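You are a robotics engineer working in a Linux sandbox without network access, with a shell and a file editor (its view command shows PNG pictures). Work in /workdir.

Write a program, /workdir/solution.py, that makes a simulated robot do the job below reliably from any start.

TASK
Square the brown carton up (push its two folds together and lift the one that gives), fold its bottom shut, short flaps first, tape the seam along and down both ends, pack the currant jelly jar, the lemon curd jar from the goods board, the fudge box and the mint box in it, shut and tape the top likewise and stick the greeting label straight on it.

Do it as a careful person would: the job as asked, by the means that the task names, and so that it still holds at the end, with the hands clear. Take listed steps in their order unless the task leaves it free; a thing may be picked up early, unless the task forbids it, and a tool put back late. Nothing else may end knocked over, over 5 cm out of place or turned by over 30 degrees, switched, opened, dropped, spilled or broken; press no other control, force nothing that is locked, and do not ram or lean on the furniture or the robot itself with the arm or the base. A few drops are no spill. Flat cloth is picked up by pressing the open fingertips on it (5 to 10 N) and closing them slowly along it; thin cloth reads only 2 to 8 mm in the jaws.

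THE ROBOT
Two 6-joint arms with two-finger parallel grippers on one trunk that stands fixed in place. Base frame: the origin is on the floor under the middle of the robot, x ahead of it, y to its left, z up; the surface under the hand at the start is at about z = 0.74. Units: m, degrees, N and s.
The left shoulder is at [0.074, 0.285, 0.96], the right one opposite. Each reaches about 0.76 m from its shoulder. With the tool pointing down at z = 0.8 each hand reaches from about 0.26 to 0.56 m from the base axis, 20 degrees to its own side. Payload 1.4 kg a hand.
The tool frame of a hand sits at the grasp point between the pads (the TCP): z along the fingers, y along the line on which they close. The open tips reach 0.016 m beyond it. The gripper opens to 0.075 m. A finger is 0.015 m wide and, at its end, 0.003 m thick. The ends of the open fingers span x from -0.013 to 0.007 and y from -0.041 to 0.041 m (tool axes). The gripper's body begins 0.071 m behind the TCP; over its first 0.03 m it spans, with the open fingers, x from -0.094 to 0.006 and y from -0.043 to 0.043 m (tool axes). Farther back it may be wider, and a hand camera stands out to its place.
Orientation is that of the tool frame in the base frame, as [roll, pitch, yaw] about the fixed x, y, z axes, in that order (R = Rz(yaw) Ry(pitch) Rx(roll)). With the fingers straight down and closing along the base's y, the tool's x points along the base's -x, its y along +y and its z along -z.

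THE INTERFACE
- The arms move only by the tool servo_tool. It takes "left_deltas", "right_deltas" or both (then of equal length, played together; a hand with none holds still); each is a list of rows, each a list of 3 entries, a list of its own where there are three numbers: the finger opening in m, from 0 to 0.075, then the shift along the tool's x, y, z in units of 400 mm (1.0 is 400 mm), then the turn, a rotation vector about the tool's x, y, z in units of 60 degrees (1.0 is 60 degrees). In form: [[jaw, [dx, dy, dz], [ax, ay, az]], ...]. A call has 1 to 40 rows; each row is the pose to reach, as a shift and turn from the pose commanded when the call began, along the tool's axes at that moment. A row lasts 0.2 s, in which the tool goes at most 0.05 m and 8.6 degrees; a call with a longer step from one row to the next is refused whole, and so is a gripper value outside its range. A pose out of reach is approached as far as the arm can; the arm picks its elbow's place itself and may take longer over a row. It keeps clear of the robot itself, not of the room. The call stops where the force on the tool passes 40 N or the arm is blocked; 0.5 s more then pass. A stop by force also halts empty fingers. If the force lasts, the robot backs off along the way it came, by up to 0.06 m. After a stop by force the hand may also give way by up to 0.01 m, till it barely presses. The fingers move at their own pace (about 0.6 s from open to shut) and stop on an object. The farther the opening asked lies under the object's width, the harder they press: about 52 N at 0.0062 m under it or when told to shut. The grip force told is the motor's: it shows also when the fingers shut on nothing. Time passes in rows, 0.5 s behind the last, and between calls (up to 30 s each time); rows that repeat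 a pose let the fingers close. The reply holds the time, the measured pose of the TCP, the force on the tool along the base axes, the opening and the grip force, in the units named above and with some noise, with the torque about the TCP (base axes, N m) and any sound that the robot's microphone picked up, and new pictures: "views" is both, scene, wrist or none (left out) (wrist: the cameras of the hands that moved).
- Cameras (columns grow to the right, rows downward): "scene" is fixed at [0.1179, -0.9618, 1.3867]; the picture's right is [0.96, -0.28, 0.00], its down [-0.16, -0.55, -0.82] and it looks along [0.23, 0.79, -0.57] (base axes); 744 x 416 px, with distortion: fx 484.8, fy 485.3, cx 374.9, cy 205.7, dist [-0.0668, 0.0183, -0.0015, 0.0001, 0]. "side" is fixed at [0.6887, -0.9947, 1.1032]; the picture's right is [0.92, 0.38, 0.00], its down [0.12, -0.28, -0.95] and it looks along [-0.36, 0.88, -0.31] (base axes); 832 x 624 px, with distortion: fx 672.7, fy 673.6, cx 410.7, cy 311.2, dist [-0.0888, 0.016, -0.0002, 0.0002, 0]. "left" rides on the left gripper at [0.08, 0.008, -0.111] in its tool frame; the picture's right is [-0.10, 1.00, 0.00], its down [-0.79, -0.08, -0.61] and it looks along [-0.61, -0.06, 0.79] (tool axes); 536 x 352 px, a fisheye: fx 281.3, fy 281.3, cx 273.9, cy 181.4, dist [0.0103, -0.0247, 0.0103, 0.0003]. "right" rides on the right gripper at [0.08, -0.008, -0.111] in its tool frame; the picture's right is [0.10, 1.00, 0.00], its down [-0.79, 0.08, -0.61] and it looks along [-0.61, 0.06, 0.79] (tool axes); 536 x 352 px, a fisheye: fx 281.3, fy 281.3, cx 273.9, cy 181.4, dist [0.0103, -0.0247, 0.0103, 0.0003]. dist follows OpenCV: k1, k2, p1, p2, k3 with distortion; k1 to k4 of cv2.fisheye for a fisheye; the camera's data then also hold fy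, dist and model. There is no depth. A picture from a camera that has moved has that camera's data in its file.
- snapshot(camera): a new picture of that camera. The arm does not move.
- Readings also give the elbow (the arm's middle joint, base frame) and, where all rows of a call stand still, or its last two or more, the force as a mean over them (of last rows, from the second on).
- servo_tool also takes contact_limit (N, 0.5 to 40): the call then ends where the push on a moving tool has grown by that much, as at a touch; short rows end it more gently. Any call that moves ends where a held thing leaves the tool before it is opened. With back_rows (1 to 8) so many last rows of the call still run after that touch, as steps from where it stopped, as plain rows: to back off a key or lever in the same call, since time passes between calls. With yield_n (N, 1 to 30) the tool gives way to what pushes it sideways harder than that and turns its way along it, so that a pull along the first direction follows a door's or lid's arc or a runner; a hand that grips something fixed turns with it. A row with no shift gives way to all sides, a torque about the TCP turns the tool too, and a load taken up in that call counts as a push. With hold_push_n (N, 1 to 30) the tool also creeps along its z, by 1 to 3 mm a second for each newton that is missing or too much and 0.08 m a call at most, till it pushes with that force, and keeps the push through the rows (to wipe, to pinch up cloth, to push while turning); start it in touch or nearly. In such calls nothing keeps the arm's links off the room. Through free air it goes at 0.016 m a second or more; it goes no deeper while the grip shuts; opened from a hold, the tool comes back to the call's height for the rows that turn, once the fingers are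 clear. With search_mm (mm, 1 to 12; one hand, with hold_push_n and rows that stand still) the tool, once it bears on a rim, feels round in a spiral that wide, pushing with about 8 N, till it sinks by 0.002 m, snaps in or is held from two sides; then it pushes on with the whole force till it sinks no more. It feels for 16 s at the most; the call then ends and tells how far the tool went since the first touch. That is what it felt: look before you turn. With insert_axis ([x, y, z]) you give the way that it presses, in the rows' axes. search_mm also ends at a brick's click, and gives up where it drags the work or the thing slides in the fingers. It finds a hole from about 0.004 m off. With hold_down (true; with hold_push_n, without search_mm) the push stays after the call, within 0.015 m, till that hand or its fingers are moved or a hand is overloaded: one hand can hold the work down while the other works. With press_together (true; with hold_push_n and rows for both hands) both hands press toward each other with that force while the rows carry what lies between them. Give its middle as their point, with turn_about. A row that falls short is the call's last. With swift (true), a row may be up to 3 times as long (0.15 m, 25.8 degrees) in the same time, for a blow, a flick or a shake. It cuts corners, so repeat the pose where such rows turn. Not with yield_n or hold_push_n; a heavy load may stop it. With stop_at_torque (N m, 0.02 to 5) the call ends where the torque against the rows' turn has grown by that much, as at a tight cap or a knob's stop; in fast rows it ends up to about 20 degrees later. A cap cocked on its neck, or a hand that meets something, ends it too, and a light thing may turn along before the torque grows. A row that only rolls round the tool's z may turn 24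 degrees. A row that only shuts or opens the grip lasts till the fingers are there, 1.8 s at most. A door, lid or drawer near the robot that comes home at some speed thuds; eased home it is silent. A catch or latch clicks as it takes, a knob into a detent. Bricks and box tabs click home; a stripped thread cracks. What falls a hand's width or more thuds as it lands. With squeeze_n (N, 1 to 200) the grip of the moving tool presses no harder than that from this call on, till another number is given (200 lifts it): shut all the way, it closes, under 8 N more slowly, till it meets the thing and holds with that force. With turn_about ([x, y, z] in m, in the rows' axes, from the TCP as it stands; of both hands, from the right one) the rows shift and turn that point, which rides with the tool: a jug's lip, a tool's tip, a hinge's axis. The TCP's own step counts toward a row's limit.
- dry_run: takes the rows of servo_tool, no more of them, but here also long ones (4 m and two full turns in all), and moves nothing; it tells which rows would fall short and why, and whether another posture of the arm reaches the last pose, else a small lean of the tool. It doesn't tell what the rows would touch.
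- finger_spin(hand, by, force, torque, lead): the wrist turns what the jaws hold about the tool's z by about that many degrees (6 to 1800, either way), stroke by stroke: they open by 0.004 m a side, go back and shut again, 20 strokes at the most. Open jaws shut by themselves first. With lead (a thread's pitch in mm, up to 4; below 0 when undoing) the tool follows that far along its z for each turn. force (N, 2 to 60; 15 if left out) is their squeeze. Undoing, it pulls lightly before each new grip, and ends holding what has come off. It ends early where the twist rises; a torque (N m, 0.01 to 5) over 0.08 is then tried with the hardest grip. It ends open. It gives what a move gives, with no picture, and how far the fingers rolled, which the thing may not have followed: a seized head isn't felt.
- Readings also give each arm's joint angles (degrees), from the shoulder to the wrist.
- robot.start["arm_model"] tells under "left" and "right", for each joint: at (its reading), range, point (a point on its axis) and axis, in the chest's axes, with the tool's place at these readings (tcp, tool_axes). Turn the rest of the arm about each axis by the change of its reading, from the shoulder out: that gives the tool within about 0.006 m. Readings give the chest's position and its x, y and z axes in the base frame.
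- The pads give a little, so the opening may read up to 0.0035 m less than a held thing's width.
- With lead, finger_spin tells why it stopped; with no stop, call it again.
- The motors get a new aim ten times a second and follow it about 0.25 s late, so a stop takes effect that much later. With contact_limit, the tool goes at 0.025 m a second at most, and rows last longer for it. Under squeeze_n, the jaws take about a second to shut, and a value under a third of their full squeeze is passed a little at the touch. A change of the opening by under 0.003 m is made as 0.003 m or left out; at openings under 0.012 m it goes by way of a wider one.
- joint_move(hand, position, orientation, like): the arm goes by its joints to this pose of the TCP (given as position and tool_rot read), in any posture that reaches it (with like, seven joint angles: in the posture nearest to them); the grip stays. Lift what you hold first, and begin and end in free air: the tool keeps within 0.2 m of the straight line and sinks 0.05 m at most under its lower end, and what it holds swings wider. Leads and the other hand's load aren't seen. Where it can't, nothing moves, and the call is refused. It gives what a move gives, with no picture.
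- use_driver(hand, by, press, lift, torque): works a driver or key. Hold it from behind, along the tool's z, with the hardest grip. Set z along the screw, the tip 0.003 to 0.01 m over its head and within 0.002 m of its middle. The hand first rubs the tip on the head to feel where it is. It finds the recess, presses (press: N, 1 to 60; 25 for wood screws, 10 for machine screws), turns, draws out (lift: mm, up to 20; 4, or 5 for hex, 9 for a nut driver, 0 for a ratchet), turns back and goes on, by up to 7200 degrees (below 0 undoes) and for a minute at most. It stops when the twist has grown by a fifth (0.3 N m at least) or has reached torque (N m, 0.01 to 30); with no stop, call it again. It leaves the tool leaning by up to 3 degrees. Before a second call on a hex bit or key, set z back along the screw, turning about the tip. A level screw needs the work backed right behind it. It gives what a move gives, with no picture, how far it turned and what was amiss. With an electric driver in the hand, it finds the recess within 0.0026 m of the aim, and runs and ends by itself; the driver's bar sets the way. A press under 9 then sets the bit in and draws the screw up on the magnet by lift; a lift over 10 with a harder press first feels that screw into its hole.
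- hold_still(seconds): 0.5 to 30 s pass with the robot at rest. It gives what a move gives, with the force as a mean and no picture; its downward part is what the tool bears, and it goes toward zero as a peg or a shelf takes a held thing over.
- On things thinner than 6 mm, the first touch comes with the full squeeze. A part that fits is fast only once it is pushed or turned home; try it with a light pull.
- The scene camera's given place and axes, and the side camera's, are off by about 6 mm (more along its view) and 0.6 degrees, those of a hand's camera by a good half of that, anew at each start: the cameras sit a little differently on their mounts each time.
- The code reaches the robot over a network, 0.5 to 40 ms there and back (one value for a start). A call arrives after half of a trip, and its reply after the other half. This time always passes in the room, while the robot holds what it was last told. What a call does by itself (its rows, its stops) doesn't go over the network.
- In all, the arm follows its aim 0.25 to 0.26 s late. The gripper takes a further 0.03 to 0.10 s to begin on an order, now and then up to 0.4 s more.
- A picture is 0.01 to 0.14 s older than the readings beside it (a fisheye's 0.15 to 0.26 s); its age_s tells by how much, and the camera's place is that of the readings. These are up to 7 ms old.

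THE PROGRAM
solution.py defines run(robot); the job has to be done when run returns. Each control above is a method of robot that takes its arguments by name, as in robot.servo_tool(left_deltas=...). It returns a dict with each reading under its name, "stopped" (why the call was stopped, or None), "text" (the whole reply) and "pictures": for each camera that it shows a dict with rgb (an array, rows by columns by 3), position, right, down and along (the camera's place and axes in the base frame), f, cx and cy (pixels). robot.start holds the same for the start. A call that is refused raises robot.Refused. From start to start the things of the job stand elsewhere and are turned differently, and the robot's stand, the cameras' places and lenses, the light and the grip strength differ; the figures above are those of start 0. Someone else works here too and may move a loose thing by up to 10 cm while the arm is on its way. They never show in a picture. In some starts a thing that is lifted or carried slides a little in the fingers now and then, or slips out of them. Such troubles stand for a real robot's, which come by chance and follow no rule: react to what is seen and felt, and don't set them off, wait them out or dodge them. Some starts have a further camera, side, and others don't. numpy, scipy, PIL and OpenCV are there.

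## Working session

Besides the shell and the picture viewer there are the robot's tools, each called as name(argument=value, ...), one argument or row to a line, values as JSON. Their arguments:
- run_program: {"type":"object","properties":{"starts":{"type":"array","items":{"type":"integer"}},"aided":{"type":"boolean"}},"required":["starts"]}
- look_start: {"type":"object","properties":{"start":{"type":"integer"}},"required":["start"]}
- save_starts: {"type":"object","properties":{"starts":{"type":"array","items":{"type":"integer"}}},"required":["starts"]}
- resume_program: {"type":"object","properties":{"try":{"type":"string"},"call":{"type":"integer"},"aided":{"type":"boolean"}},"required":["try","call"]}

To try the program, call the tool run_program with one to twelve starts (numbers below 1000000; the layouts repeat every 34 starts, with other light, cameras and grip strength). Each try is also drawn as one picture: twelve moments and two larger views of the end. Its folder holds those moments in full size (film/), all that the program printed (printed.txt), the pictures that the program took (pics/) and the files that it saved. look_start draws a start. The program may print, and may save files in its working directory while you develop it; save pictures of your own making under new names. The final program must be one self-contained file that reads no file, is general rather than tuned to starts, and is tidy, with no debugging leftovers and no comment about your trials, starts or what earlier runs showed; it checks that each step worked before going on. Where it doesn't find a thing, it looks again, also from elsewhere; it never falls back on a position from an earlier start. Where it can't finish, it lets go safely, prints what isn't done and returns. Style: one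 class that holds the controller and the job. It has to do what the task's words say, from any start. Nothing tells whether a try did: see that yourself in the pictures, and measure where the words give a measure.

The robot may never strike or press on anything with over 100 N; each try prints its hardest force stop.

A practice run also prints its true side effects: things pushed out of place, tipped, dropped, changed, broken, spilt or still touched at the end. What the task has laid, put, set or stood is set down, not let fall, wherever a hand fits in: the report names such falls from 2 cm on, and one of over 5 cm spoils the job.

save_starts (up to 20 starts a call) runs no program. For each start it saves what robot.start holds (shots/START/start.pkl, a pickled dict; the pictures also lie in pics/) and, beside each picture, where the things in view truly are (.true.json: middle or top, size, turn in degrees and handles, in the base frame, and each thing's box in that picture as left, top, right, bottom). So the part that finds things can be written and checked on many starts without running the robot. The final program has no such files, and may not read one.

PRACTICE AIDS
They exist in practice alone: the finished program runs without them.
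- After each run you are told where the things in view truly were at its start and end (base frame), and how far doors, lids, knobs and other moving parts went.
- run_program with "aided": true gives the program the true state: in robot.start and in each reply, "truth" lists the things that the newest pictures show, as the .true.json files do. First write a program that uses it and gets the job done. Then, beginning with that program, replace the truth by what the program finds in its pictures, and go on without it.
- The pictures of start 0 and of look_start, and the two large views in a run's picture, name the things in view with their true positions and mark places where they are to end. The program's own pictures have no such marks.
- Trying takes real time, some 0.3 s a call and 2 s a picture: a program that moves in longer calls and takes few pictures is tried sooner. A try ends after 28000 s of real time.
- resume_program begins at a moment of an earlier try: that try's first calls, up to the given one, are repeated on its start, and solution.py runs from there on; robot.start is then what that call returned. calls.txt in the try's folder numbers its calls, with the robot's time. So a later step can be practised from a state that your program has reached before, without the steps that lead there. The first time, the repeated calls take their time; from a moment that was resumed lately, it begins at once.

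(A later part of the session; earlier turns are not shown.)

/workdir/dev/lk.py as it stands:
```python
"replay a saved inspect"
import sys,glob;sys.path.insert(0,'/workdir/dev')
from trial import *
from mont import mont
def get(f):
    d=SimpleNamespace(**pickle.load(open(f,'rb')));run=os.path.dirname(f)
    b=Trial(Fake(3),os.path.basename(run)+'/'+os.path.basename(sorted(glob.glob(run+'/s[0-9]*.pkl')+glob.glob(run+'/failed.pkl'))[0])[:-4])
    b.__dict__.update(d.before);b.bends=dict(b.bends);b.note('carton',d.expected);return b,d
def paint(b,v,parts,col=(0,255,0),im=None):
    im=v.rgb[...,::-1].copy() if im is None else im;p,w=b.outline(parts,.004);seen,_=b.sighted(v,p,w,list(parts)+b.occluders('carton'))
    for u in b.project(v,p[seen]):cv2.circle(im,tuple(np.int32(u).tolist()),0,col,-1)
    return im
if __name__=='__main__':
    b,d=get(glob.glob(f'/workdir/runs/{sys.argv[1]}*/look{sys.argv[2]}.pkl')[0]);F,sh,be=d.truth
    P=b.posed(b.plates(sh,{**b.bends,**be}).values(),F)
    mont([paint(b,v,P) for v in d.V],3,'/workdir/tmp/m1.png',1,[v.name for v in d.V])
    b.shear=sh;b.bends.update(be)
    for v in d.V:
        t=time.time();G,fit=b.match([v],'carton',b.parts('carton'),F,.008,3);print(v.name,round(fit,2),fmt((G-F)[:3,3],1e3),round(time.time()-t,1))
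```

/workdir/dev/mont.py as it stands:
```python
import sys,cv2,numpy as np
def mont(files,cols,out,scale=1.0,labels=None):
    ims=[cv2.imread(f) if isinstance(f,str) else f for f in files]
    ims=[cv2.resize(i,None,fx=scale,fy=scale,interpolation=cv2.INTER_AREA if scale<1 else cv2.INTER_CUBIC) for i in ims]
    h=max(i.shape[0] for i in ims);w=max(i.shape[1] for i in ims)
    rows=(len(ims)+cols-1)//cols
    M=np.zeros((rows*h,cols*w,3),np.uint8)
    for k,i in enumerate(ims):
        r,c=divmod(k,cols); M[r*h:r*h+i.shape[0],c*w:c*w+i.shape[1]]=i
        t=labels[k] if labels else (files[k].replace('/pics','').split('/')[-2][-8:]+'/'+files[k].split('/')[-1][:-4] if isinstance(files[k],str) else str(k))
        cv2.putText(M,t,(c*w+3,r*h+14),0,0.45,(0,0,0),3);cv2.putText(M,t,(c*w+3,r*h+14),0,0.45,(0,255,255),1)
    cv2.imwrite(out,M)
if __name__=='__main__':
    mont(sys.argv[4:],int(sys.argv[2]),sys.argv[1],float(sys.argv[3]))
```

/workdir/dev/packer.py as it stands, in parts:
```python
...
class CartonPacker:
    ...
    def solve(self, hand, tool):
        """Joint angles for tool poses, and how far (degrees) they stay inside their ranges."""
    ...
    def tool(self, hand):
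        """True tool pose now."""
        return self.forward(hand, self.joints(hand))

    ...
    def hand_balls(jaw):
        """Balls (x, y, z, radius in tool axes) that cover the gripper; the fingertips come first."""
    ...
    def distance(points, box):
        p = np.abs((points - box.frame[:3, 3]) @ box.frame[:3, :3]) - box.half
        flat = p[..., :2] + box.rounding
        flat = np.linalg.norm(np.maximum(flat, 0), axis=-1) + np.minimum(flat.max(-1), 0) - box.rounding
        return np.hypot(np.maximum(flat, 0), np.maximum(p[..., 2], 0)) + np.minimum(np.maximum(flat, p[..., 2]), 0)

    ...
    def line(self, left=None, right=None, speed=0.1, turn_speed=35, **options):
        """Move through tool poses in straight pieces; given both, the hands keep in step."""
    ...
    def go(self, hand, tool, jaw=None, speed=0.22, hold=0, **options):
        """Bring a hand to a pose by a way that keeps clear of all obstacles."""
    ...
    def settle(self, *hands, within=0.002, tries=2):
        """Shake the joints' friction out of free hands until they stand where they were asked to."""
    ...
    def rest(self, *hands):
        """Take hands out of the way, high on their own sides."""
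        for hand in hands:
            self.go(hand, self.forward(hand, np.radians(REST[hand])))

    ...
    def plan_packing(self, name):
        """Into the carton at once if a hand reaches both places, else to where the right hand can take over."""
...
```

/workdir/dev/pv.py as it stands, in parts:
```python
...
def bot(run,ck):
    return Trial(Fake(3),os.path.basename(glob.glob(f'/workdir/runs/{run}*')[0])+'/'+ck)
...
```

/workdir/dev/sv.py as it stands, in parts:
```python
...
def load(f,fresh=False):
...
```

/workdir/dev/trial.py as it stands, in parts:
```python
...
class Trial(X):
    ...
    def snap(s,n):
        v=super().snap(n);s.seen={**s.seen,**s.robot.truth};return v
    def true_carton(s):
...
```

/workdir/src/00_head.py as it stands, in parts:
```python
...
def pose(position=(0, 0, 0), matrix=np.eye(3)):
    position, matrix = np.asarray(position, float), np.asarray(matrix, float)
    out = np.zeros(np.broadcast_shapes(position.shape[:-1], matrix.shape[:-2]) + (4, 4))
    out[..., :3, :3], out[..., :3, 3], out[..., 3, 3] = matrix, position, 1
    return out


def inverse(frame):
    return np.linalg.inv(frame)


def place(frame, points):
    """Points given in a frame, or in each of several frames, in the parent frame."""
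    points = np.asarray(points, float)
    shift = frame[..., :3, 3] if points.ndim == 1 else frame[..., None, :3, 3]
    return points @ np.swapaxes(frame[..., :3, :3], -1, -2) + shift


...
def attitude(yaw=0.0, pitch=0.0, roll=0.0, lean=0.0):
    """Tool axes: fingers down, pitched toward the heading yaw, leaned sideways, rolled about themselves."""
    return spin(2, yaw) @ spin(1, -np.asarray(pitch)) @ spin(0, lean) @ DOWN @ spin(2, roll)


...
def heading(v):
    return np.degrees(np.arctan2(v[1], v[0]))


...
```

```bash
cd /workdir; cat src/55_scene.py src/60_see.py; cat dev/pv.py; cat dev/exp.py
```

```text
    # ------------------------------------------------------------------ the things on the table

    def parts(self, name):
        return list(self.plates(self.shear, self.bends).values()) if name == "carton" else SHAPES[name][0]

    def forget(self, name):
        """A thing that is in the hand, or gone, is no obstacle."""
        self.obstacles = {key: box for key, box in self.obstacles.items() if not key.startswith(name)}

    def note(self, name, frame):
        """Record where a thing stands."""
        self.forget(name)
        self.at[name] = frame
        parts = self.plates(self.shear, self.bends) if name == "carton" else dict(enumerate(self.parts(name)))
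        if name == "tape gun":
            parts["frame"] = block(pose([0.06, -0.035, 0.029], spin(2, -25)), [0.12, 0.05, 0.058])
        if name == "label":
            self.obstacles["feeder"] = block(frame @ pose([0.0255, 0, 0.037]), [0.118, 0.12, 0.074])
        self.obstacles.update(zip((f"{name} {key}" for key in parts), self.posed(parts.values(), frame)))

    def search(self, views, name, frame, reach, turns=None):
        """The best place for a thing within reach of a frame, or None where the pictures do not show it."""
        parts, hues, period = SHAPES.get(name, (self.parts(name), [], 360))
        places = self.likely_places(views, parts, frame, reach, period / 2 if turns is None else turns)
        if name == "label":
            places += [(at @ pose(matrix=spin(2, 180)), score) for at, score in places]
        taken = [at[:2, 3] for other, at in self.at.items() if other not in (name, "carton", "goods board")]
        rated = [(score ** 2 * min(share + 0.1, 0.4), at) for at, score in places
                 if all(np.linalg.norm(at[:2, 3] - spot) > 0.045 for spot in taken)
                 for share in [min(self.hue_share(views, at, hues))] if share > 0.1]
        return max(rated, key=lambda pair: pair[0])[1] if rated else None

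    def confirm(self, views, name, frame, reach=0.012):
        """A thing's exact frame if it stands within reach of the given one, else None."""
        if frame is None:
            return None
        parts, hues, period = SHAPES.get(name, (self.parts(name), [], 360))
        frame, fit = self.match(views, name, parts, frame, reach, 500 * reach * (period > 0))
        return frame if fit > (0.33 if max(self.hue_share(views, frame, hues)) > 0.1 else 0.6) else None

    def take_stock(self, views, points):
        """Find the table's edge, the leaflet and all the things of the job."""
        wood = self.grid(pose(TABLE * UP), (0.35, 0.65), (-0.6, 0.3), 0.01)
        for hand in HANDS:
            samples = [self.resample(view, wood) for view in views if view.name == hand]
            self.wood[hand] = np.median(np.vstack([self.tones(rgb[seen]) for rgb, seen in samples]), 0)
        nearest = np.sort(points[self.on_table(points, True), 0])[2]
        rim = self.grid(pose(TABLE * UP), (nearest - 0.07, nearest + 0.03), (-0.6, 0.2), 0.003)
        self.edge = rim[self.level_field(views, rim)[2:-6, :, 0].mean(1).argmax() + 2, 0, 0]
        self.obstacles["table"] = brick([self.edge + 0.5, 0, TABLE - 0.1], [1.0, 2.0, 0.2])
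        self.note_leaflet(points)
        for name in ("tape gun", "label", "fudge box", "mint box", "currant jelly jar", "lemon curd jar", "carton"):
            start = pose([0.5, -0.15, TABLE + BOARD * (name in GOODS)])
            if name == "carton":
                start = self.lying(start)
            for spot in (None, (0.4, 0.15), (0.4, -0.4), (0.6, 0.1), (0.55, -0.25), (0.3, -0.1)):
                if spot:
                    views = views + [self.lookout("left" if spot[1] > -0.15 else "right", np.r_[spot, TABLE])]
                frame = self.search(views, name, start, (0.35, 0.6))
                frame = self.confirm(views, name, frame, 0.005)
                if frame is not None:
                    self.note(name, frame)
                    break
            else:
                raise Unfinished(f"the {name} is not found")
        middle = pose(np.r_[np.mean([self.at[name][:2, 3] for name in GOODS], 0), TABLE], self.at["mint box"][:3, :3])
        self.note("goods board", self.match(views, "goods board", self.parts("goods board"), middle, 0.008, 3)[0])

    def note_leaflet(self, points):
        """The leaflet is the largest leaning plane among the points above the table."""
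        points = points[(np.abs(points - [0.75, -0.3, TABLE + 0.17]) < [0.3, 0.4, 0.15]).all(1)]
        if len(points) < 30:
            return
        a, b, c = points[np.random.default_rng(0).integers(len(points), size=(3, 500))]
        normals = unit(np.cross(b - a, c - a) + 1e-9 * UP)
        inside = (np.abs(((points - a[:, None]) * normals[:, None]).sum(-1)) < 0.003) & (np.abs(normals[:, 2:]) < 0.8)
        points = points[inside[inside.sum(1).argmax()]]
        normal = np.linalg.svd(points - points.mean(0))[2][2]
        face = pose(points.mean(0), aim(normal * np.sign(normal[2]), UP))
        low, high = np.percentile(place(inverse(face), points)[:, 1], [3, 97])
        middle = [(TABLE + 0.12 - face[2, 3]) / face[2, 0], (low + high) / 2, -0.05]
        self.obstacles["leaflet"] = block(face @ pose(middle), [0.38, max(high - low + 0.12, 0.47), 0.1])

    def lookout(self, hand, target, distance=0.3, steepness=60, earlier=(), dip=20):
        """Take a picture of a point from a clear posture, as unlike the earlier ones as can be."""
        azimuth = heading(target - self.base[hand])
        axes = attitude(*np.meshgrid(azimuth + np.arange(-75, 76, 15), np.arange(-45, 61, 15),
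                                     np.arange(-120, 121, 30))).reshape(-1, 3, 3)
        sight = np.tile(axes @ spin(1, -dip)[:, 2], (2, 1))
        away = np.repeat([distance, 1.25 * distance], len(axes))
        eyes = target - away[:, None] * sight
        tools = pose(eyes - np.tile(axes @ self.mount[hand][:3, 3], (2, 1)), np.tile(axes, (2, 1, 1)))
        effort = np.abs(self.solve(hand, tools)[0] - self.goal[hand]).max(1)
        cost = (np.degrees(np.arcsin(-sight[:, 2])) - steepness) ** 2 / 40000 + 0.1 * (away - distance) + 0.004 * effort
        for view in earlier:
            cost = cost + 0.05 * np.maximum(sight @ unit(target - view.frame[:3, 3]) - 0.6, 0)
        best = self.choose(hand, tools[:, None], cost, enough=0.045, jaw=0)[0]
        self.go(hand, tools[best], 0, hold=2)
        return self.snap(hand)

    def locate(self, name, hand):
        """Look a thing up afresh; it may have been moved."""
        views, last = [], self.at[name]
        for attempt in range(5):
            spot = last[:3, 3] + 0.04 * UP - (0.04 * last[:3, 0] if name == "tape gun" else 0)
            views.append(self.lookout(hand, spot, 0.24 + 0.05 * min(attempt, 2), earlier=views))
            frame = self.confirm(views, name, last)
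            if frame is None and attempt:
                levels = {last[2, 3]} | ({TABLE, TABLE + BOARD} if name in GOODS else set())
                found = [self.search(views, name, shifted(last, (z - last[2, 3]) * UP), 0.1 + 0.03 * attempt)
                         for z in levels]
                frame = next((f for f in (self.confirm(views, name, at, 0.008) for at in found) if f is not None), None)
            if frame is not None:
                self.note(name, frame)
                return frame
        raise Unfinished(f"the {name} is not found again")

    def reach_for(self, name, plan, jaw, back):
        """Bring an open hand just short of a thing and look that it is still there: the plan, made exact."""
        for attempt in range(4):
            frame, chosen = self.at[name], plan()
            hand, near = chosen.hand, backed(frame @ chosen.grip, back)
            self.make_way(hand, near)
            self.go(hand, near, jaw)
            self.settle(hand)
            seen = self.confirm([self.snap(hand)], name, frame, 0.008)
            if seen is not None:
                self.note(name, seen)
                return chosen
            if np.abs(self.locate(name, hand) - frame)[:2, 3].max() < 0.005 and attempt:
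                self.go(hand, near, jaw)
                self.settle(hand)
                return chosen
        raise Unfinished(f"the {name} is not where the hand looks for it")

    # ------------------------------------------------------------------ the carton's shape

    @staticmethod
    def wall(side, shear):
        """A wall's frame (x along it, y outward, z toward the top) in the carton's, and its length."""
        sign, slant = 1 if side in ("front", "right") else -1, spin(2, shear)
        if side in ("front", "back"):
            middle, out, length = sign * WIDTH / 2 * slant[:, 1], sign * EY, LENGTH
        else:
            middle, out, length = sign * LENGTH / 2 * EX, sign * slant[:, 0], WIDTH
        return pose(middle + CARD / 2 * out, np.stack([np.cross(out, UP), out, UP], 1)), length

    def flap(self, end, side, angle, shear):
        """A flap's frame (x along its hinge, y outward, z toward its rim) in the carton's."""
        wall = self.wall(side, shear)[0] @ pose(matrix=spin(1, 90 - 90 * ENDS[end]))
        return wall @ pose(HINGE[side] * UP, spin(0, angle))

    def plates(self, shear, bends):
        """The carton's walls and flaps by name, in its own frame."""
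        plates = {}
        for side in HINGE:
            wall, length = self.wall(side, shear)
            plates[side] = block(wall, [length, CARD, 2 * HINGE[side]], 0, [ENDS[e] for e in ENDS if abs(bends[e, side]) < 15])
            for end in ENDS:
                middle = self.flap(end, side, bends[end, side], shear) @ pose(FLAP / 2 * UP)
                plates[f"{end} {side}"] = block(middle, [length - 0.004, CARD, FLAP], 0, [-1])
        return plates

    def lying(self, frame, shear=FLAT):
        """The carton's frame when it lies on its front wall, with the seam along a frame's x."""
        height = TABLE + CARD + WIDTH / 2 * np.cos(np.radians(shear))
        return pose(np.r_[frame[:2, 3], height], spin(2, heading(frame[:3, 0])) @ spin(0, -90))

    def agreement(self, views, parts, others=(), blur=0.001):
        """How much of the outline of some parts the pictures show."""
        points, ways = self.outline(parts)
        total = 0.0
        for view in views:
            seen, across = self.sighted(view, points, ways, list(parts) + list(others) + self.occluders("carton"))
            if seen.any():
                total += (self.support(view, points[None, seen], across, blur) - 0.1).sum()
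        return total

    def sheared(self, frame, shear):
        """The carton's frame at another shear; a carton that lies keeps its lowest wall in place."""
        moved = (spin(2, self.shear) - spin(2, shear))[:, 1] * WIDTH / 2
        return frame @ pose(moved * np.round(-frame[2, 1]))

    def size_up(self, views, frame, reach=0.005, slack=0, flaps=()):
        """Fit the carton's place, its shear within some slack and some flaps' bends: its frame and how well it fits."""
        def fitted(shear, finest):
            parts = list(self.plates(shear, self.bends).values())
            return self.match(views, "carton", parts, self.sheared(frame, shear), reach, 400 * reach, finest) + (shear,)

        for step, finest in ((7, 0.011), (2, 0.003)):
            shears = np.unique(np.clip(self.shear + step * np.arange(-(slack // step), slack // step + 1), -45, FLAT))
            frame, fit, self.shear = max((fitted(shear, finest) for shear in shears), key=lambda found: found[1])
            reach, slack = min(reach, 0.006), min(slack, 4)
            for key in flaps:
                name = " ".join(key)
                others = self.posed([p for k, p in self.plates(self.shear, self.bends).items() if k != name], frame)
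                angles = np.arange(-12, 100, 4) if step > 2 else self.bends[key] + np.arange(-5, 6)
                self.bends[key] = max(angles, key=lambda angle: self.agreement(
                    views, self.posed([self.plates(self.shear, {**self.bends, key: angle})[name]], frame), others,
                    0.0002 * step) - 0.03 * abs(angle - self.bends[key]))
        return fitted(self.shear, 0.0015)[:2]

    def recognise(self, views, guesses, slack, flaps):
        """Take the carton's place and shape from pictures, near one of some frames if need be; False if unsure."""
        shape = self.shear, self.bends

        def sized_up(frame, reach):
            self.shear, self.bends = shape[0], dict(shape[1])
            return self.size_up(views, frame, reach, slack, flaps) + (self.shear, self.bends)

        found = [sized_up(guesses[0], 0.025)]
        if found[0][1] < SURE + 0.15:
            shapes = [list(self.plates(shape[0] + more, shape[1]).values()) for more in ((0, -12, 12) if slack else (0,))]
            places = [self.match(views, "carton", parts, at, 0.015, 6, 0.016) for guess in guesses for parts in shapes
                      for at, _ in self.likely_places(views, parts, guess, 0.15, 90)[:8]]
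            found += [sized_up(at, 0.015) for at, _ in sorted(places, key=lambda pair: -pair[1])[:3]]
        frame, fit, self.shear, self.bends = max(found, key=lambda entry: entry[1])
        self.last_fit = fit
        sure = fit > SURE - 0.08 * (np.abs(frame - guesses[0]) < [0.09, 0.09, 0.09, 0.015]).all()
        if sure:
            self.note("carton", frame)
        else:
            self.shear, self.bends = shape
        return sure

    def inspect(self, expected, slack=0, flaps=(), otherwise=()):
        """Measure the carton from fresh pictures; it may have slid, tipped or been moved."""
        views = []
        self.note("carton", expected)
        for attempt in range(3):
            for hand in HANDS:
                views.append(self.lookout(hand, expected[:3, 3], 0.35 + 0.03 * attempt, 54, views, 27))
            views += [self.snap("scene")] if attempt == 1 else []
            if self.recognise(views, [expected, *otherwise], slack + 21 * attempt * (slack > 0), flaps):
                return
        raise Unfinished("the carton is not as it should be")
"calibrated views from a run's saved pictures"
import sys,glob,json;sys.path.insert(0,'/workdir/dev')
from lk import *
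def bot(run,ck):
    return Trial(Fake(3),os.path.basename(glob.glob(f'/workdir/runs/{run}*')[0])+'/'+ck)
def pview(b,run,n,jaw=.075):
    d=glob.glob(f'/workdir/runs/{run}*')[0];f=glob.glob(f'{d}/pics/{n:03d}_*.png')[0];h=f[:-4].split('_')[-1];j=json.load(open(f[:-3]+'json'))
    st=pickle.load(open(f"/workdir/shots/{d.split('start')[-1]}/start.pkl",'rb'));p0=st['pictures'][h]
    G=lambda p:pose(p['position'],Rotation.from_matrix(np.array([p['right'],p['down'],p['along']]).T).as_matrix())
    m0=inverse(pose(st[h+'_position'],Rotation.from_euler('xyz',st[h+'_tool_rot'],degrees=True).as_matrix()))@G(p0)
    T=G(j)@inverse(m0);b.reply=dict(b.reply);b.reply[h+'_position']=T[:3,3];b.reply[h+'_tool_rot']=Rotation.from_matrix(T[:3,:3]).as_euler('xyz',degrees=True);b.reply[h+'_width']=jaw
    return b.view(h,{**p0,**{k:j[k] for k in('position','right','down','along')},'rgb':cv2.imread(f)[...,::-1].copy()})
"development harness: logs calls, checkpoints state, prints truth"
import os,sys,pickle,subprocess
exec(open('/workdir/dev/build.py').read().replace('len(sys.argv)>1','False'))
from packer import *
np.set_printoptions(precision=4,suppress=True,linewidth=170)
HZ=dict(front=.051,back=.051,left=.047,right=.047)
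CACHE={}
class Proxy:
    def __init__(s,robot,n=0): s.r=robot;s.start=robot.start;s.Refused=getattr(robot,'Refused',Exception);s.n=n;s.truth={}
    def __getattr__(s,k):
        if k.startswith('__'):raise AttributeError(k)
        def f(**kw):
            r=getattr(s.r,k)(**kw);s.n+=1
            if r.get('truth'):s.truth={t['name']:t for t in r['truth']}
            ex=[l for l in r['text'].split('\n') if l and not l.startswith(('time','left_','right_','chest','left joints allow','right joints allow','truth','taken','stops so far','stopped in'))]
            if ex or r['stopped']:print(f'   [{s.n}]',r['stopped'],ex,file=open('log.txt','a'))
            return r
        return f
class Fake:
    def __init__(s,n): s.start=pickle.load(open(f'/workdir/shots/{n}/start.pkl','rb'))
class X(CartonPacker):
    def __init__(s,robot,ck=None):
        super().__init__(Proxy(robot))
        if ck:
            d=pickle.load(open('/workdir/runs/'+ck+'.pkl','rb'));s.robot.n=d.pop('n');s.robot.truth=d.pop('truth',{});s.__dict__.update(d)
            for o in s.obstacles.values():o.__dict__.setdefault('seamless',())
        else:
            s.robot.truth={t['name']:t for t in robot.start.get('truth',[])}
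    def ck(s,name):
        d={k:v for k,v in s.__dict__.items() if k not in('robot','box')};d['n']=s.robot.n;d['truth']=s.robot.truth
        pickle.dump(d,open(name+'.pkl','wb'));print('CK',name,'call',s.robot.n,'t',s.reply['time'])
    def rep(s,tag='',hs=HANDS):
        o=f"[{s.robot.n}] {s.reply['time']:.0f}s {tag}"
        for h in hs:
            T=s.tool(h);A=s.aimed(h);t=place(T,[0,0,TIP])
            o+=f" |{h[0]} tip{t.round(3)} e{((t-place(A,[0,0,TIP]))*1000).round(0)} r{np.degrees(rotvec(T[:3,:3]@A[:3,:3].T)).round(0)} F{np.round(s.reply[h+'_ft_force'])} w{s.width(h)*1000:.1f}"
        print(o.replace('. ',' ').replace('.]',']').replace('  ',' ').replace('  ',' '))
    def state(s,c='scene'):
        v=s.snap(c);o=''
        for n,t in sorted(s.robot.truth.items()):
            if n=='brown carton':o=f"C{t['centre']} yaw{t['yaw']} tilt{t['tilt']} "+o
            elif 'now' in t:o+=' '+''.join(w[0] if w!='back' else 'K' for w in n.split()[2:])+f"={t['now']:.0f}"
            elif 'gun' in n:o+=f" gun{t['centre']} {t['yaw']} {t['tilt']}"
        print('     ',o);return v
```

```bash
cd /workdir; ls runs/078_start27 runs/078_start27/pics runs/078_start27/film; cat src/72_carry.py
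```

```text
runs/078_start27:
calls.txt
failed.pkl
film
film.png
log.txt
look233.pkl
look248.pkl
look264.pkl
look278.pkl
look296.pkl
look316.pkl
look336.pkl
packer_copy.txt
pics
printed.txt
s5.pkl
s6.pkl
s7.pkl
s8.pkl
solution.py

runs/078_start27/film:
00_560s.png
01_593s.png
02_625s.png
03_625s.png
04_660s.png
05_696s.png
06_737s.png
07_778s.png
08_824s.png
09_824s.png
10_868s.png
11_883s.png

runs/078_start27/pics:
258_right.json
258_right.png
270_left.json
270_left.png
272_right.json
272_right.png
286_left.json
286_left.png
288_right.json
288_right.png
303_left.json
303_left.png
305_right.json
305_right.png
318_left.json
318_left.png
320_right.json
320_right.png
325_right.json
325_right.png
337_left.json
337_left.png
339_right.json
339_right.png
345_right.json
345_right.png
359_left.json
359_left.png
361_right.json
361_right.png
366_right.json
366_right.png
380_left.json
380_left.png
382_right.json
382_right.png
384_left.json
384_left.png
397_right.json
397_right.png

    # ------------------------------------------------------------------ carrying the empty carton

    def work_places(self, end):
        """Frames of the standing carton, that end up, at which both arms can work on it, and what each costs."""
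        x, y = options(np.arange(0.39, 0.5, 0.015), np.arange(-0.36, 0.01, 0.015))
        yaw = 114.5 + np.degrees(np.arctan2(y + 0.3, x - 0.06)) * 0.7
        spots = pose(np.c_[x, y, 0 * x + TABLE + 0.02], spin(2, yaw))
        needed = np.vstack([lattice([-0.15, 0.15], np.linspace(-0.09, 0.09, 7), [0.02]),
                            lattice(np.linspace(-0.11, 0.11, 7), [-0.15, 0.1], [-0.015])])
        room = self.room(place(spots, needed), ("carton", "tape gun") + self.packed)
        cost = (np.hypot(2 * (x - 0.44), y + 0.13) + 8 * np.maximum(0.02 - room, 0)
                + 8 * np.maximum(self.edge + 0.115 - x, 0))
        best = np.argmin(cost)
        height = TABLE + (0.127 if end == "bottom" else SHUT)
        return [(pose([x[best], y[best], height], spin(2, yaw[best] + turn + half) @ spin(0, 90 - 90 * ENDS[end])),
                 0.0002 * abs(turn)) for turn in (0, -10, 10, 25, 45, -30, 65, -55, 90) for half in (0, 180)]

    def flap_grips(self, side, reach=(0.052,), slants=np.arange(-70, 71, 10)):
        """Tool poses, in a flap's frame, that take it by its faces, and the choices that they stand for."""
        half = self.wall(side, 0)[1] / 2 - 0.02
        choice = options(np.linspace(-half, half, 7), reach, slants, [0, 180])
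        along, reach, slant, roll = choice
        return tip_at(np.c_[along, 0 * along, reach], spin(1, slant) @ DOWN @ spin(2, roll)), choice

    def plan_carry(self, frame, targets):
        """How to take the carton by a flap and set it down at the best of some frames with their costs."""
        plates, plans = self.plates(self.shear, self.bends).values(), []
        for side in HINGE:
            grips, (along, _, slant, _) = self.flap_grips(side, [0.05])
            flap, later = (self.flap("bottom", side, self.bends["bottom", side], s) for s in (self.shear, min(self.shear, RELAXED)))
            fit = np.minimum(self.fitting(flap @ grips, plates, 0.04), 0.01)
            grips, along, fit = grips[fit > 0.003], along[fit > 0.003], fit[fit > 0.003]
            rim = place(frame @ flap, FLAP * UP)
            swivels = [0] if abs((frame @ flap)[2, 0]) < 0.8 else [0, -12, 12, -24, 24]
            swung = pose(rim, spin(2, swivels)) @ pose(-rim) @ frame
            taken, grips = (swung[:, None] @ flap @ grips).reshape(-1, 4, 4), later @ grips
            steps = np.stack([backed(taken, 0.045), taken, shifted(taken, 0.04 * UP)], 1)
            cramped = np.maximum(0.01 - self.room(place(swung, self.outline(plates, 0.03)[0])), 0)
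            cost = ((0.00012 + cramped)[:, None] * np.abs(swivels)[:, None] + 0.05 * np.abs(along)).ravel()
            for hand in HANDS:
                ends = np.array([[at @ grips, shifted(at @ grips, 0.02 * UP)] for at, _ in targets])
                ease = np.minimum(self.solve(hand, ends)[1].min(1), 10) * 0.001
                prices = np.array([price for _, price in targets])
                goal = np.argmax(ease - prices[:, None] - (ease < 0.003), 0)
                enough = np.minimum(fit, 2 * ease[goal, np.arange(len(grips))])
                total = cost + np.tile(prices[goal], len(swivels))
                best, worth = self.choose(hand, steps, total, np.tile(enough, len(swivels)), jaw=0.05,
                                          ignore=["carton"], other=False)
                swivel, k = swivels[best // len(grips)], best % len(grips)
                plans.append(SimpleNamespace(hand=hand, side=side, tool=taken[best], grip=grips[k], swivel=swivel,
                                             target=targets[goal[k]][0], worth=worth, merit=worth - total[best]))
        return max(plans, key=lambda plan: plan.merit)

    def off_flap(self, hand, tool, end, side):
        """The nearest pose, along the fingers or toward the rim, at which a hand is clear of a flap."""
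        flap = self.obstacles[f"carton {end} {side}"]
        ways = unit(np.outer([0, 1, 2, 3], flap.frame[:3, 2]) - np.outer([3, 2, 1, 0], tool[:3, 2]))
        shifts = (np.arange(0.03, 0.1, 0.008)[:, None, None] * ways).reshape(-1, 3)
        tools = pose(tool[:3, 3] + shifts, tool[:3, :3])
        off = np.minimum(self.fitting(tools, [flap], 0), 0.012)
        return tools[self.choose(hand, tools[:, None], 0.05 * np.linalg.norm(shifts, axis=1), off, jaw=0.03, other=False)[0]]

    def take_flap(self, hand, tool, end, side, jaw):
        """Grip a flap by its faces; where the fingers shut on something else, let go and say False."""
        near = self.off_flap(hand, tool, end, side)
        self.go(hand, near, jaw)
        self.settle(hand)
        if self.line(**{hand: tool}, speed=0.05):
            self.settle(hand, within=0.004, tries=1)
            if jaw > 0.04:
                self.grip(hand, 0, squeeze_n=20)
            if 0.0013 < self.grip(hand, 0, squeeze_n=200) < 0.005:
                return True
        self.leave(hand, jaw, near)
        return False

    def grasp(self, hand, tool, width, squeeze, back):
        """Move an open hand on to a pose and shut it; where it does not hold that width, draw back and say False."""
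        jaw = self.jaw[hand]
        if self.line(**{hand: tool}, speed=0.06):
            self.settle(hand, within=0.003, tries=1)
            if np.linalg.norm(self.miss(hand)) < 0.009 and abs(self.grip(hand, 0, squeeze_n=squeeze) - width) < 0.005:
                return True
        self.leave(hand, jaw, backed(tool, back))
        return False

    def leave(self, hand, jaw, clear):
        """Open the fingers and draw them away to a pose."""
        self.load[hand], self.bearing[hand] = None, TIP * UP
        self.grip(hand, jaw, push={hand: 0 * UP})
        self.line(**{hand: clear}, speed=0.08)

    def carry(self, targets):
        """Take the empty carton by a flap and stand it at one of some frames."""
        frame = self.at["carton"]
        plan = self.plan_carry(frame, targets)
        hand, goal, relaxed = plan.hand, plan.target @ plan.grip, min(self.shear, RELAXED)
        self.rest(MATE[hand])
        if not self.take_flap(hand, plan.tool, "bottom", plan.side, 0.06 if plan.swivel else 0.04):
            return self.inspect(frame, slack=14)
        corners = lattice([-0.095, 0, 0.095], [-0.066, 0, 0.066], [-0.115, -0.04, 0.04, 0.115])
        self.take("carton", hand, inverse(plan.grip), 0.1, np.c_[corners, 0 * corners[:, 0] + 0.012])
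        self.line(**{hand: shifted(plan.tool, 0.04 * UP)}, speed=0.05)
        self.go(hand, shifted(goal, 0.02 * UP), speed=0.15)
        self.settle(hand, within=0.004, tries=1)
        self.line(**{hand: goal}, speed=0.03)
        self.shear = relaxed
        self.note("carton", plan.target)
        self.load[hand] = None
        self.leave(hand, 0.035, self.off_flap(hand, goal, "bottom", plan.side))
        self.inspect(plan.target, slack=14)

    def take(self, name, hand, in_hand, mass, balls, centre=(0, 0, 0)):
        """Record that a hand bears a thing: its frame in the tool's, its mass and balls that cover it."""
        self.forget(name)
        self.load[hand] = SimpleNamespace(name=name, frame=in_hand, mass=mass, centre=place(in_hand, centre),
                                          balls=np.c_[place(in_hand, balls[:, :3]), balls[:, 3]])

    def bring(self, end, within=0.02, degrees=7):
        """Stand the carton, that end up, where both arms can work on it, its x axis to the left."""
        for attempt in range(6):
            targets = self.work_places(end)
            frame, best = self.at["carton"], targets[0][0]
            if (frame[2, 2] * ENDS[end] > 0.9 and np.linalg.norm(frame[:2, 3] - best[:2, 3]) < within * (1 + attempt / 4)
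                    and abs(wrap(heading(frame[:3, 0]) - heading(best[:3, 0]), 180)) < degrees * (1 + attempt / 4)):
                break
            if max(self.bends["bottom", side] for side in HINGE) > 30:
                self.shove(best)
            else:
                self.carry(targets)
        else:
            raise Unfinished("the carton cannot be stood where it is to be worked on")
        if frame[:3, 0] @ best[:3, 0] < 0:
            self.bends = {(e, OPPOSITE[side]): bend for (e, side), bend in self.bends.items()}
            self.note("carton", frame @ pose(matrix=spin(2, 180)))
```

```bash
cd /workdir; python3 dev/mont.py tmp/m1.png 2 1.3 runs/078_start27/pics/359_left.png runs/078_start27/pics/361_right.png runs/078_start27/pics/380_left.png runs/078_start27/pics/382_right.png; cat > tmp/t1.py <<'E'
import sys;sys.path.insert(0,'/workdir/dev')
from pv import *
for ck in('s6','s7','s8','failed'):
    b=bot('078',ck);T=b.true_carton();C=T[0] if T else None
    print(ck,'est',b.at['carton'][:3,3],heading(b.at['carton'][:3,0]))
    for n in GOODS:
        if n in b.packed:
            t=b.seen.get(TN.get(n,n)) ; 
            print('  ',n,'plan',place(inverse(b.at['carton']),b.at[n][:3,3]),round(heading((inverse(b.at['carton'])@b.at[n])[:3,0])), None if t is None or C is None else (place(inverse(C),t['centre']),t.get('tilt'),t['yaw'],t['size']))
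b=bot('078','failed');T=b.tool('right');print(inverse(b.at['carton'])@T, b.load['right'].frame)
E
OMP_NUM_THREADS=1 python3 tmp/t1.py
```

```text
s6 est [ 0.4372 -0.1943  0.7928] 123.71090585337944
   currant jelly jar plan [-0.068  -0.0314 -0.0395] -165 (array([-0.0684, -0.0204, -0.0092]), 0, 48.0, [0.054, 0.054, 0.072])
s7 est [ 0.436  -0.1935  0.7928] 123.71090585337944
   currant jelly jar plan [-0.0694 -0.032  -0.0395] -165 (array([-0.0655, -0.0393, -0.0094]), 0, 44.0, [0.054, 0.054, 0.072])
   lemon curd jar plan [-0.0733  0.0264 -0.0395] -1 (array([-0.0649,  0.0306, -0.0005]), 34, -150.0, [0.054, 0.054, 0.072])
s8 est [ 0.4356 -0.1938  0.7928] 123.91525506571878
   currant jelly jar plan [-0.0695 -0.0322 -0.0395] -165 (array([-0.0656, -0.0393, -0.0093]), 0, 44.0, [0.054, 0.054, 0.072])
   lemon curd jar plan [-0.0732  0.0262 -0.0395] -1 (array([-0.0649,  0.0305, -0.0003]), 34, -150.0, [0.054, 0.054, 0.072])
   fudge box plan [ 0.0449 -0.0327 -0.0426] 90 (array([ 0.054 , -0.0365, -0.0243]), 0, 32.0, [0.05, 0.07, 0.042])
failed est [ 0.4356 -0.1938  0.7928] 123.91525506571878
   currant jelly jar plan [-0.0695 -0.0322 -0.0395] -165 (array([-0.0656, -0.0393, -0.0093]), 0, 44.0, [0.054, 0.054, 0.072])
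   lemon curd jar plan [-0.0732  0.0262 -0.0395] -1 (array([-0.0649,  0.0306, -0.0003]), 34, -150.0, [0.054, 0.054, 0.072])
   fudge box plan [ 0.0449 -0.0327 -0.0426] 90 (array([ 0.054 , -0.0365, -0.0243]), 0, 32.0, [0.05, 0.07, 0.042])
[[ 0.9297 -0.0044 -0.3684  0.0155]
 [-0.0012 -1.      0.009   0.0345]
 [-0.3684 -0.0079 -0.9296  0.1841]
 [ 0.      0.      0.      1.    ]] [[-0.     -0.9272 -0.3746  0.0157]
 [-1.      0.     -0.     -0.    ]
 [ 0.      0.3746 -0.9272  0.0389]
 [ 0.      0.      0.      1.    ]]
```

View /workdir/tmp/m1.png

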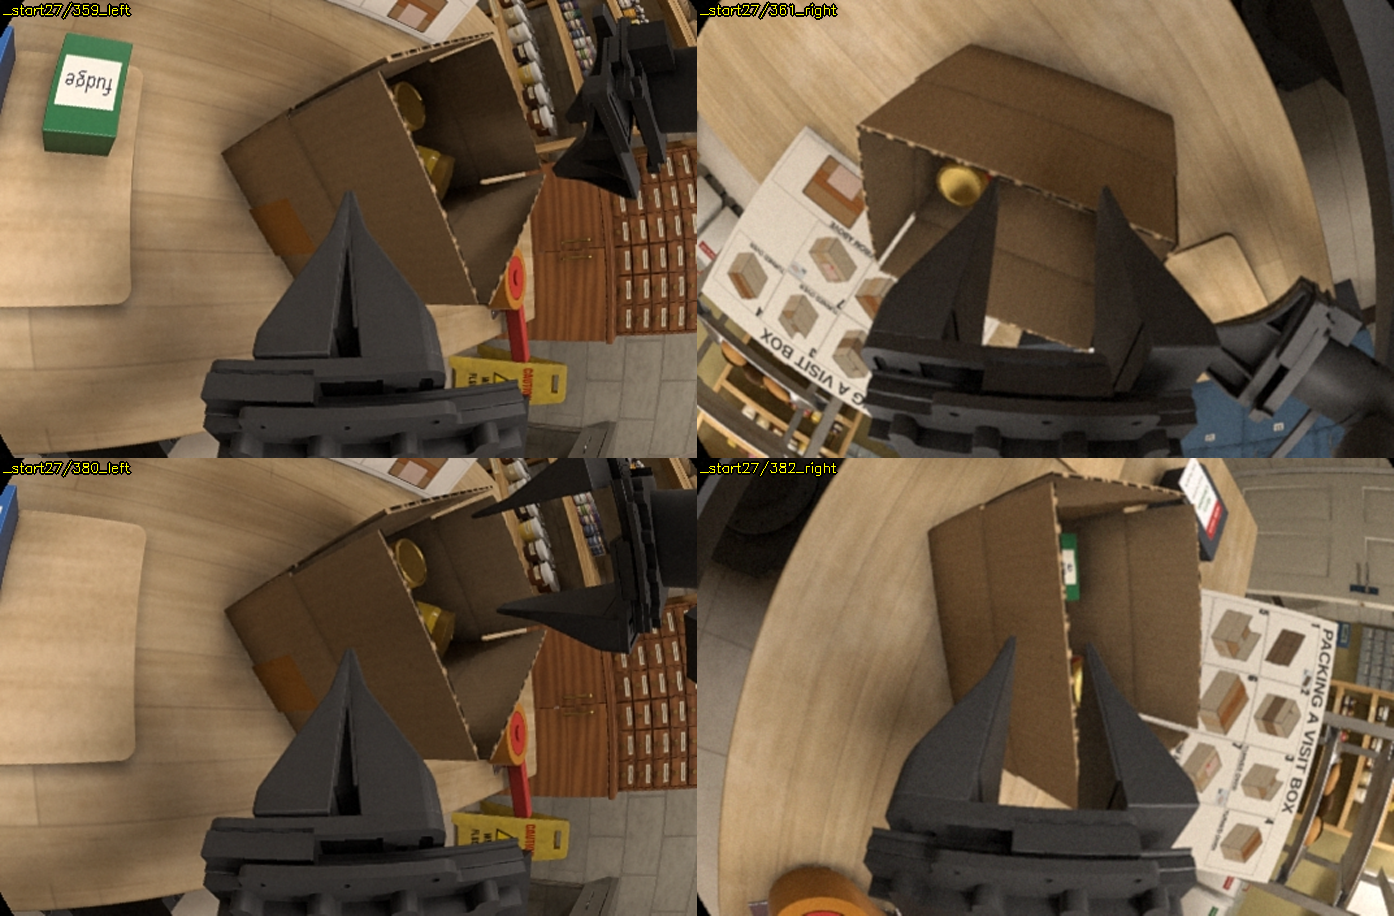

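```bash
cd /workdir; cat > tmp/t1.py <<'E'
import sys;sys.path.insert(0,'/workdir/dev')
from pv import *
for ck,n in zip(('s5','s6','s7'),GOODS):
    b=bot('078',ck);p=b.plan_packing(n);C=b.at['carton'];T=p.spot@p.grip;L=inverse(C)@T
    print(n,p.hand,round(p.worth,4),'tcp',L[:3,3],'z',round(T[2,3],4),'x',L[:3,0],'zax',L[:3,2],'spot',(inverse(C)@p.spot)[:3,3])
    balls=b.hand_balls(.06);c=place(T,balls[:,:3])
    for k,o in b.obstacles.items():
        if k.startswith(('carton',)+b.packed):
            g=b.distance(c,o)-balls[:,3]
            if g.min()<.012:print('   ',k,round(g.min(),4),balls[g.argmin()])
b=bot('078','s5')
for z in(.8,.9,.95,.98,1.0):
    print(z,[round(float(b.solve('right',pose([.06+r,-.3,z],attitude(0,p)))[1])) for r in(.33,.38,.42,.46) for p in(-7,0,7)])
E
OMP_NUM_THREADS=1 python3 tmp/t1.py; python3 - <<'E'
import cv2
a=cv2.imread('/workdir/runs/078_start27/film/11_883s.png');print(a.shape)
E
ls /workdir/runs/07[0-8]*/pics | grep -c side
```

```text
currant jelly jar right 0.008 tcp [-0.066  -0.0185  0.0148] z 0.8076 x [-0.9744  0.0544  0.2183] zax [-0.225  -0.2357 -0.9454] spot [-0.066  -0.032  -0.0395]
    carton top left 0.0084 [ 0.087  0.    -0.12   0.02 ]
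    carton back 0.0115 [-0.084 -0.049 -0.058  0.01 ]
    carton top back 0.0081 [-0.084 -0.049 -0.058  0.01 ]
lemon curd jar right 0.0035 tcp [-0.0603  0.0338  0.0148] z 0.8076 x [-0.4754  0.8739  0.1014] zax [-0.2606 -0.0298 -0.965 ] spot [-0.072   0.027  -0.0395]
    currant jelly jar 0 0.0042 [-0.031 -0.033 -0.022  0.006]
    currant jelly jar 1 0.0024 [-0.031 -0.033 -0.022  0.006]
    carton top left 0.0109 [-0.004 -0.049 -0.058  0.01 ]
    carton front 0.0104 [-0.004  0.049 -0.058  0.01 ]
    carton top front 0.0005 [ 0.04   0.    -0.122  0.009]
    carton top back 0.0033 [-0.084 -0.049 -0.058  0.01 ]
fudge box right 0.0002 tcp [ 0.045  -0.0269 -0.0009] z 0.7919 x [ 0.9659 -0.0315 -0.2569] zax [-0.2588 -0.1177 -0.9587] spot [ 0.045  -0.032  -0.0426]
    carton top right -0.0028 [ 0.04   0.    -0.122  0.009]
    carton back 0.002 [-0.004  0.049 -0.058  0.01 ]
    carton top back -0.0036 [-0.004  0.049 -0.058  0.01 ]
0.8 [40, 49, 59, 32, 43, 53, 24, 36, 47, 2, 26, 40]
0.9 [20, 29, 37, 13, 23, 33, 4, 17, 28, -44, 3, 20]
0.95 [10, 18, 26, 2, 12, 22, -18, 4, 17, -75, -37, 6]
0.98 [3, 11, 19, -7, 5, 15, -43, -6, 9, -99, -59, -21]
1.0 [-2, 6, 15, -14, -1, 10, -61, -23, 3, -117, -76, -38]
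(400, 640, 3)
10
```

```bash
cd /workdir
cat > solution.py <<'E'
import sys;sys.path.insert(0,'/workdir/dev')
from trial import *
def run(robot):
    b=Trial(robot,'078_start27/s5');C=b.at['carton'];h='right';b.rest('left')
    A=C[:3,:3]@np.array([[0,1,0],[1,0,0],[0,0,-1.]])
    def at(y,z):
        p=place(C,[0,y,0]);return pose([p[0],p[1],z],A)
    b.go(h,at(.04,.95),0);b.settle(h)
    for d in(.02,.035,.05,.065,.08,.095):
        y=.077-d
        b.line(right=at(y,.85),speed=.06);b.settle(h)
        out=[]
        for z in(.825,.815,.805,.795,.785,.775):
            b.line(right=at(y,z),speed=.03,hold=1);L=inverse(C)@b.tool(h)
            out.append(f'{z*1e3:.0f}:{b.tool(h)[2,3]*1e3:.0f}/{(.077-L[1,3])*1e3:.0f}/{np.degrees(np.arcsin(L[2,0])):.0f}')
        print(d,*out)
        if d in(.05,):b.snap('scene');b.snap('side') if 'side' in robot.start['pictures'] else 0
        b.line(right=at(y,.85),speed=.06)
E
```

```text
(no output)
```

resume_program(
  try="078_start27",
  call=278,
  aided=true,
)

```text
start 27: the program ran to its end; ended at 767 s after 59 calls; force stops 0; side effects: visit carton back top is still touched; picture: runs/079_start27/film.png
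truly, at the start (base frame, m): brown carton middle [0.479, -0.176, 0.742], turned -99.0 degrees; currant jelly jar middle [0.366, 0.055, 0.784], turned 92.0 degrees; brown carton inside top [0.435, -0.169, 0.818], turned -99.0 degrees; lemon curd jar middle [0.364, 0.145, 0.784], turned 92.0 degrees; fudge box middle [0.461, 0.058, 0.769], turned 92.0 degrees; mint box middle [0.459, 0.148, 0.769], turned 92.0 degrees; greeting label middle [0.61, 0.105, 0.815], turned -98.0 degrees; brown carton front bottom flap middle [0.391, -0.163, 0.742], turned to 0.0 degrees (shut 90.0, open 0.0); brown carton left bottom flap middle [0.399, -0.133, 0.748], turned to 0.0 degrees (shut 90.0, open 0.0); brown carton back bottom flap middle [0.368, -0.311, 0.751], turned to 0.0 degrees (shut 90.0, open 0.0); brown carton left wall middle [0.483, -0.146, 0.748], turned to 2.0 degrees (shut 90.0, open 0.0); brown carton right bottom flap middle [0.368, -0.341, 0.744], turned to -0.0 degrees (shut 90.0, open 0.0); brown carton back wall middle [0.456, -0.324, 0.751], turned to 178.0 degrees (shut 90.0, open 0.0); brown carton right wall middle [0.452, -0.354, 0.744], turned to 2.0 degrees (shut 90.0, open 0.0); brown carton left top flap middle [0.567, -0.159, 0.748], turned to 0.0 degrees (shut 90.0, open 0.0); brown carton front top flap middle [0.567, -0.189, 0.742], turned to 0.0 degrees (shut 90.0, open 0.0)
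truly, at the end (base frame, m): brown carton middle [0.408, -0.221, 0.792], turned 124.0 degrees; currant jelly jar middle [0.366, 0.055, 0.784], turned 92.0 degrees; lemon curd jar middle [0.364, 0.145, 0.784], turned 92.0 degrees; fudge box middle [0.461, 0.058, 0.769], turned 92.0 degrees; mint box middle [0.459, 0.148, 0.769], turned 92.0 degrees; greeting label middle [0.61, 0.105, 0.815], turned -98.0 degrees; brown carton front top flap middle [0.408, -0.221, 0.881], turned to 0.2 degrees (shut 90.0, open 0.0); brown carton back top flap middle [0.534, -0.131, 0.882], turned to -1.3 degrees (shut 90.0, open 0.0); brown carton front bottom flap middle [0.44, -0.199, 0.742], turned to 90.0 degrees (shut 90.0, open 0.0); brown carton back wall middle [0.534, -0.132, 0.793], turned to 91.1 degrees (shut 90.0, open 0.0); brown carton left top flap middle [0.531, -0.264, 0.878], turned to 0.0 degrees (shut 90.0, open 0.0); brown carton right top flap middle [0.41, -0.088, 0.878], turned to -0.0 degrees (shut 90.0, open 0.0); brown carton back bottom flap middle [0.502, -0.153, 0.742], turned to 89.6 degrees (shut 90.0, open 0.0); brown carton left wall middle [0.532, -0.264, 0.793], turned to 88.9 degrees (shut 90.0, open 0.0); brown carton right wall middle [0.411, -0.088, 0.793], turned to 88.9 degrees (shut 90.0, open 0.0); brown carton left bottom flap middle [0.51, -0.233, 0.746], turned to 89.7 degrees (shut 90.0, open 0.0)
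truly, parts that move: brown carton front bottom flap turns from 90 (shut) to 0 (open) degrees: 0 at the start, 0 to 90.3 on the way, 90 at the end; brown carton left bottom flap turns from 90 (shut) to 0 (open) degrees: 0 at the start, 0 to 90 on the way, 89.7 at the end; brown carton back bottom flap turns from 90 (shut) to 0 (open) degrees: 0 at the start, 0 to 90.1 on the way, 89.6 at the end; brown carton left wall turns from 90 (shut) to 0 (open) degrees: 2 at the start, 2 to 88.9 on the way, 88.9 at the end; brown carton right bottom flap turns from 90 (shut) to 0 (open) degrees: -0 at the start, -0 to 90 on the way, 89.7 at the end; brown carton back wall turns from 90 (shut) to 0 (open) degrees: 178 at the start, 91.1 to 178 on the way, 91.1 at the end; brown carton right wall turns from 90 (shut) to 0 (open) degrees: 2 at the start, 2 to 88.9 on the way, 88.9 at the end; brown carton left top flap turns from 90 (shut) to 0 (open) degrees: 0 at the start, 0 to 0 on the way, 0 at the end
0.02 825:826/22/-0 815:816/22/-0 805:807/21/-0 795:798/21/-0 785:797/21/-0 775:795/20/0
0.035 825:826/37/-1 815:817/37/-1 805:806/36/-1 795:799/37/-1 785:797/36/-0 775:795/31/1
0.05 825:826/52/-0 815:817/52/-0 805:807/52/-0 795:798/52/-0 785:797/49/0 775:795/46/1
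0.065 825:827/67/-0 815:817/67/-0 805:806/67/-0 795:798/66/0 785:797/64/0 775:795/62/1
0.08 825:825/81/-0 815:815/81/-0 805:805/81/-0 795:798/80/-0 785:796/78/0 775:794/76/1
0.095 825:826/95/0 815:816/95/0 805:806/95/0 795:798/94/0 785:796/92/1 775:795/90/1
```

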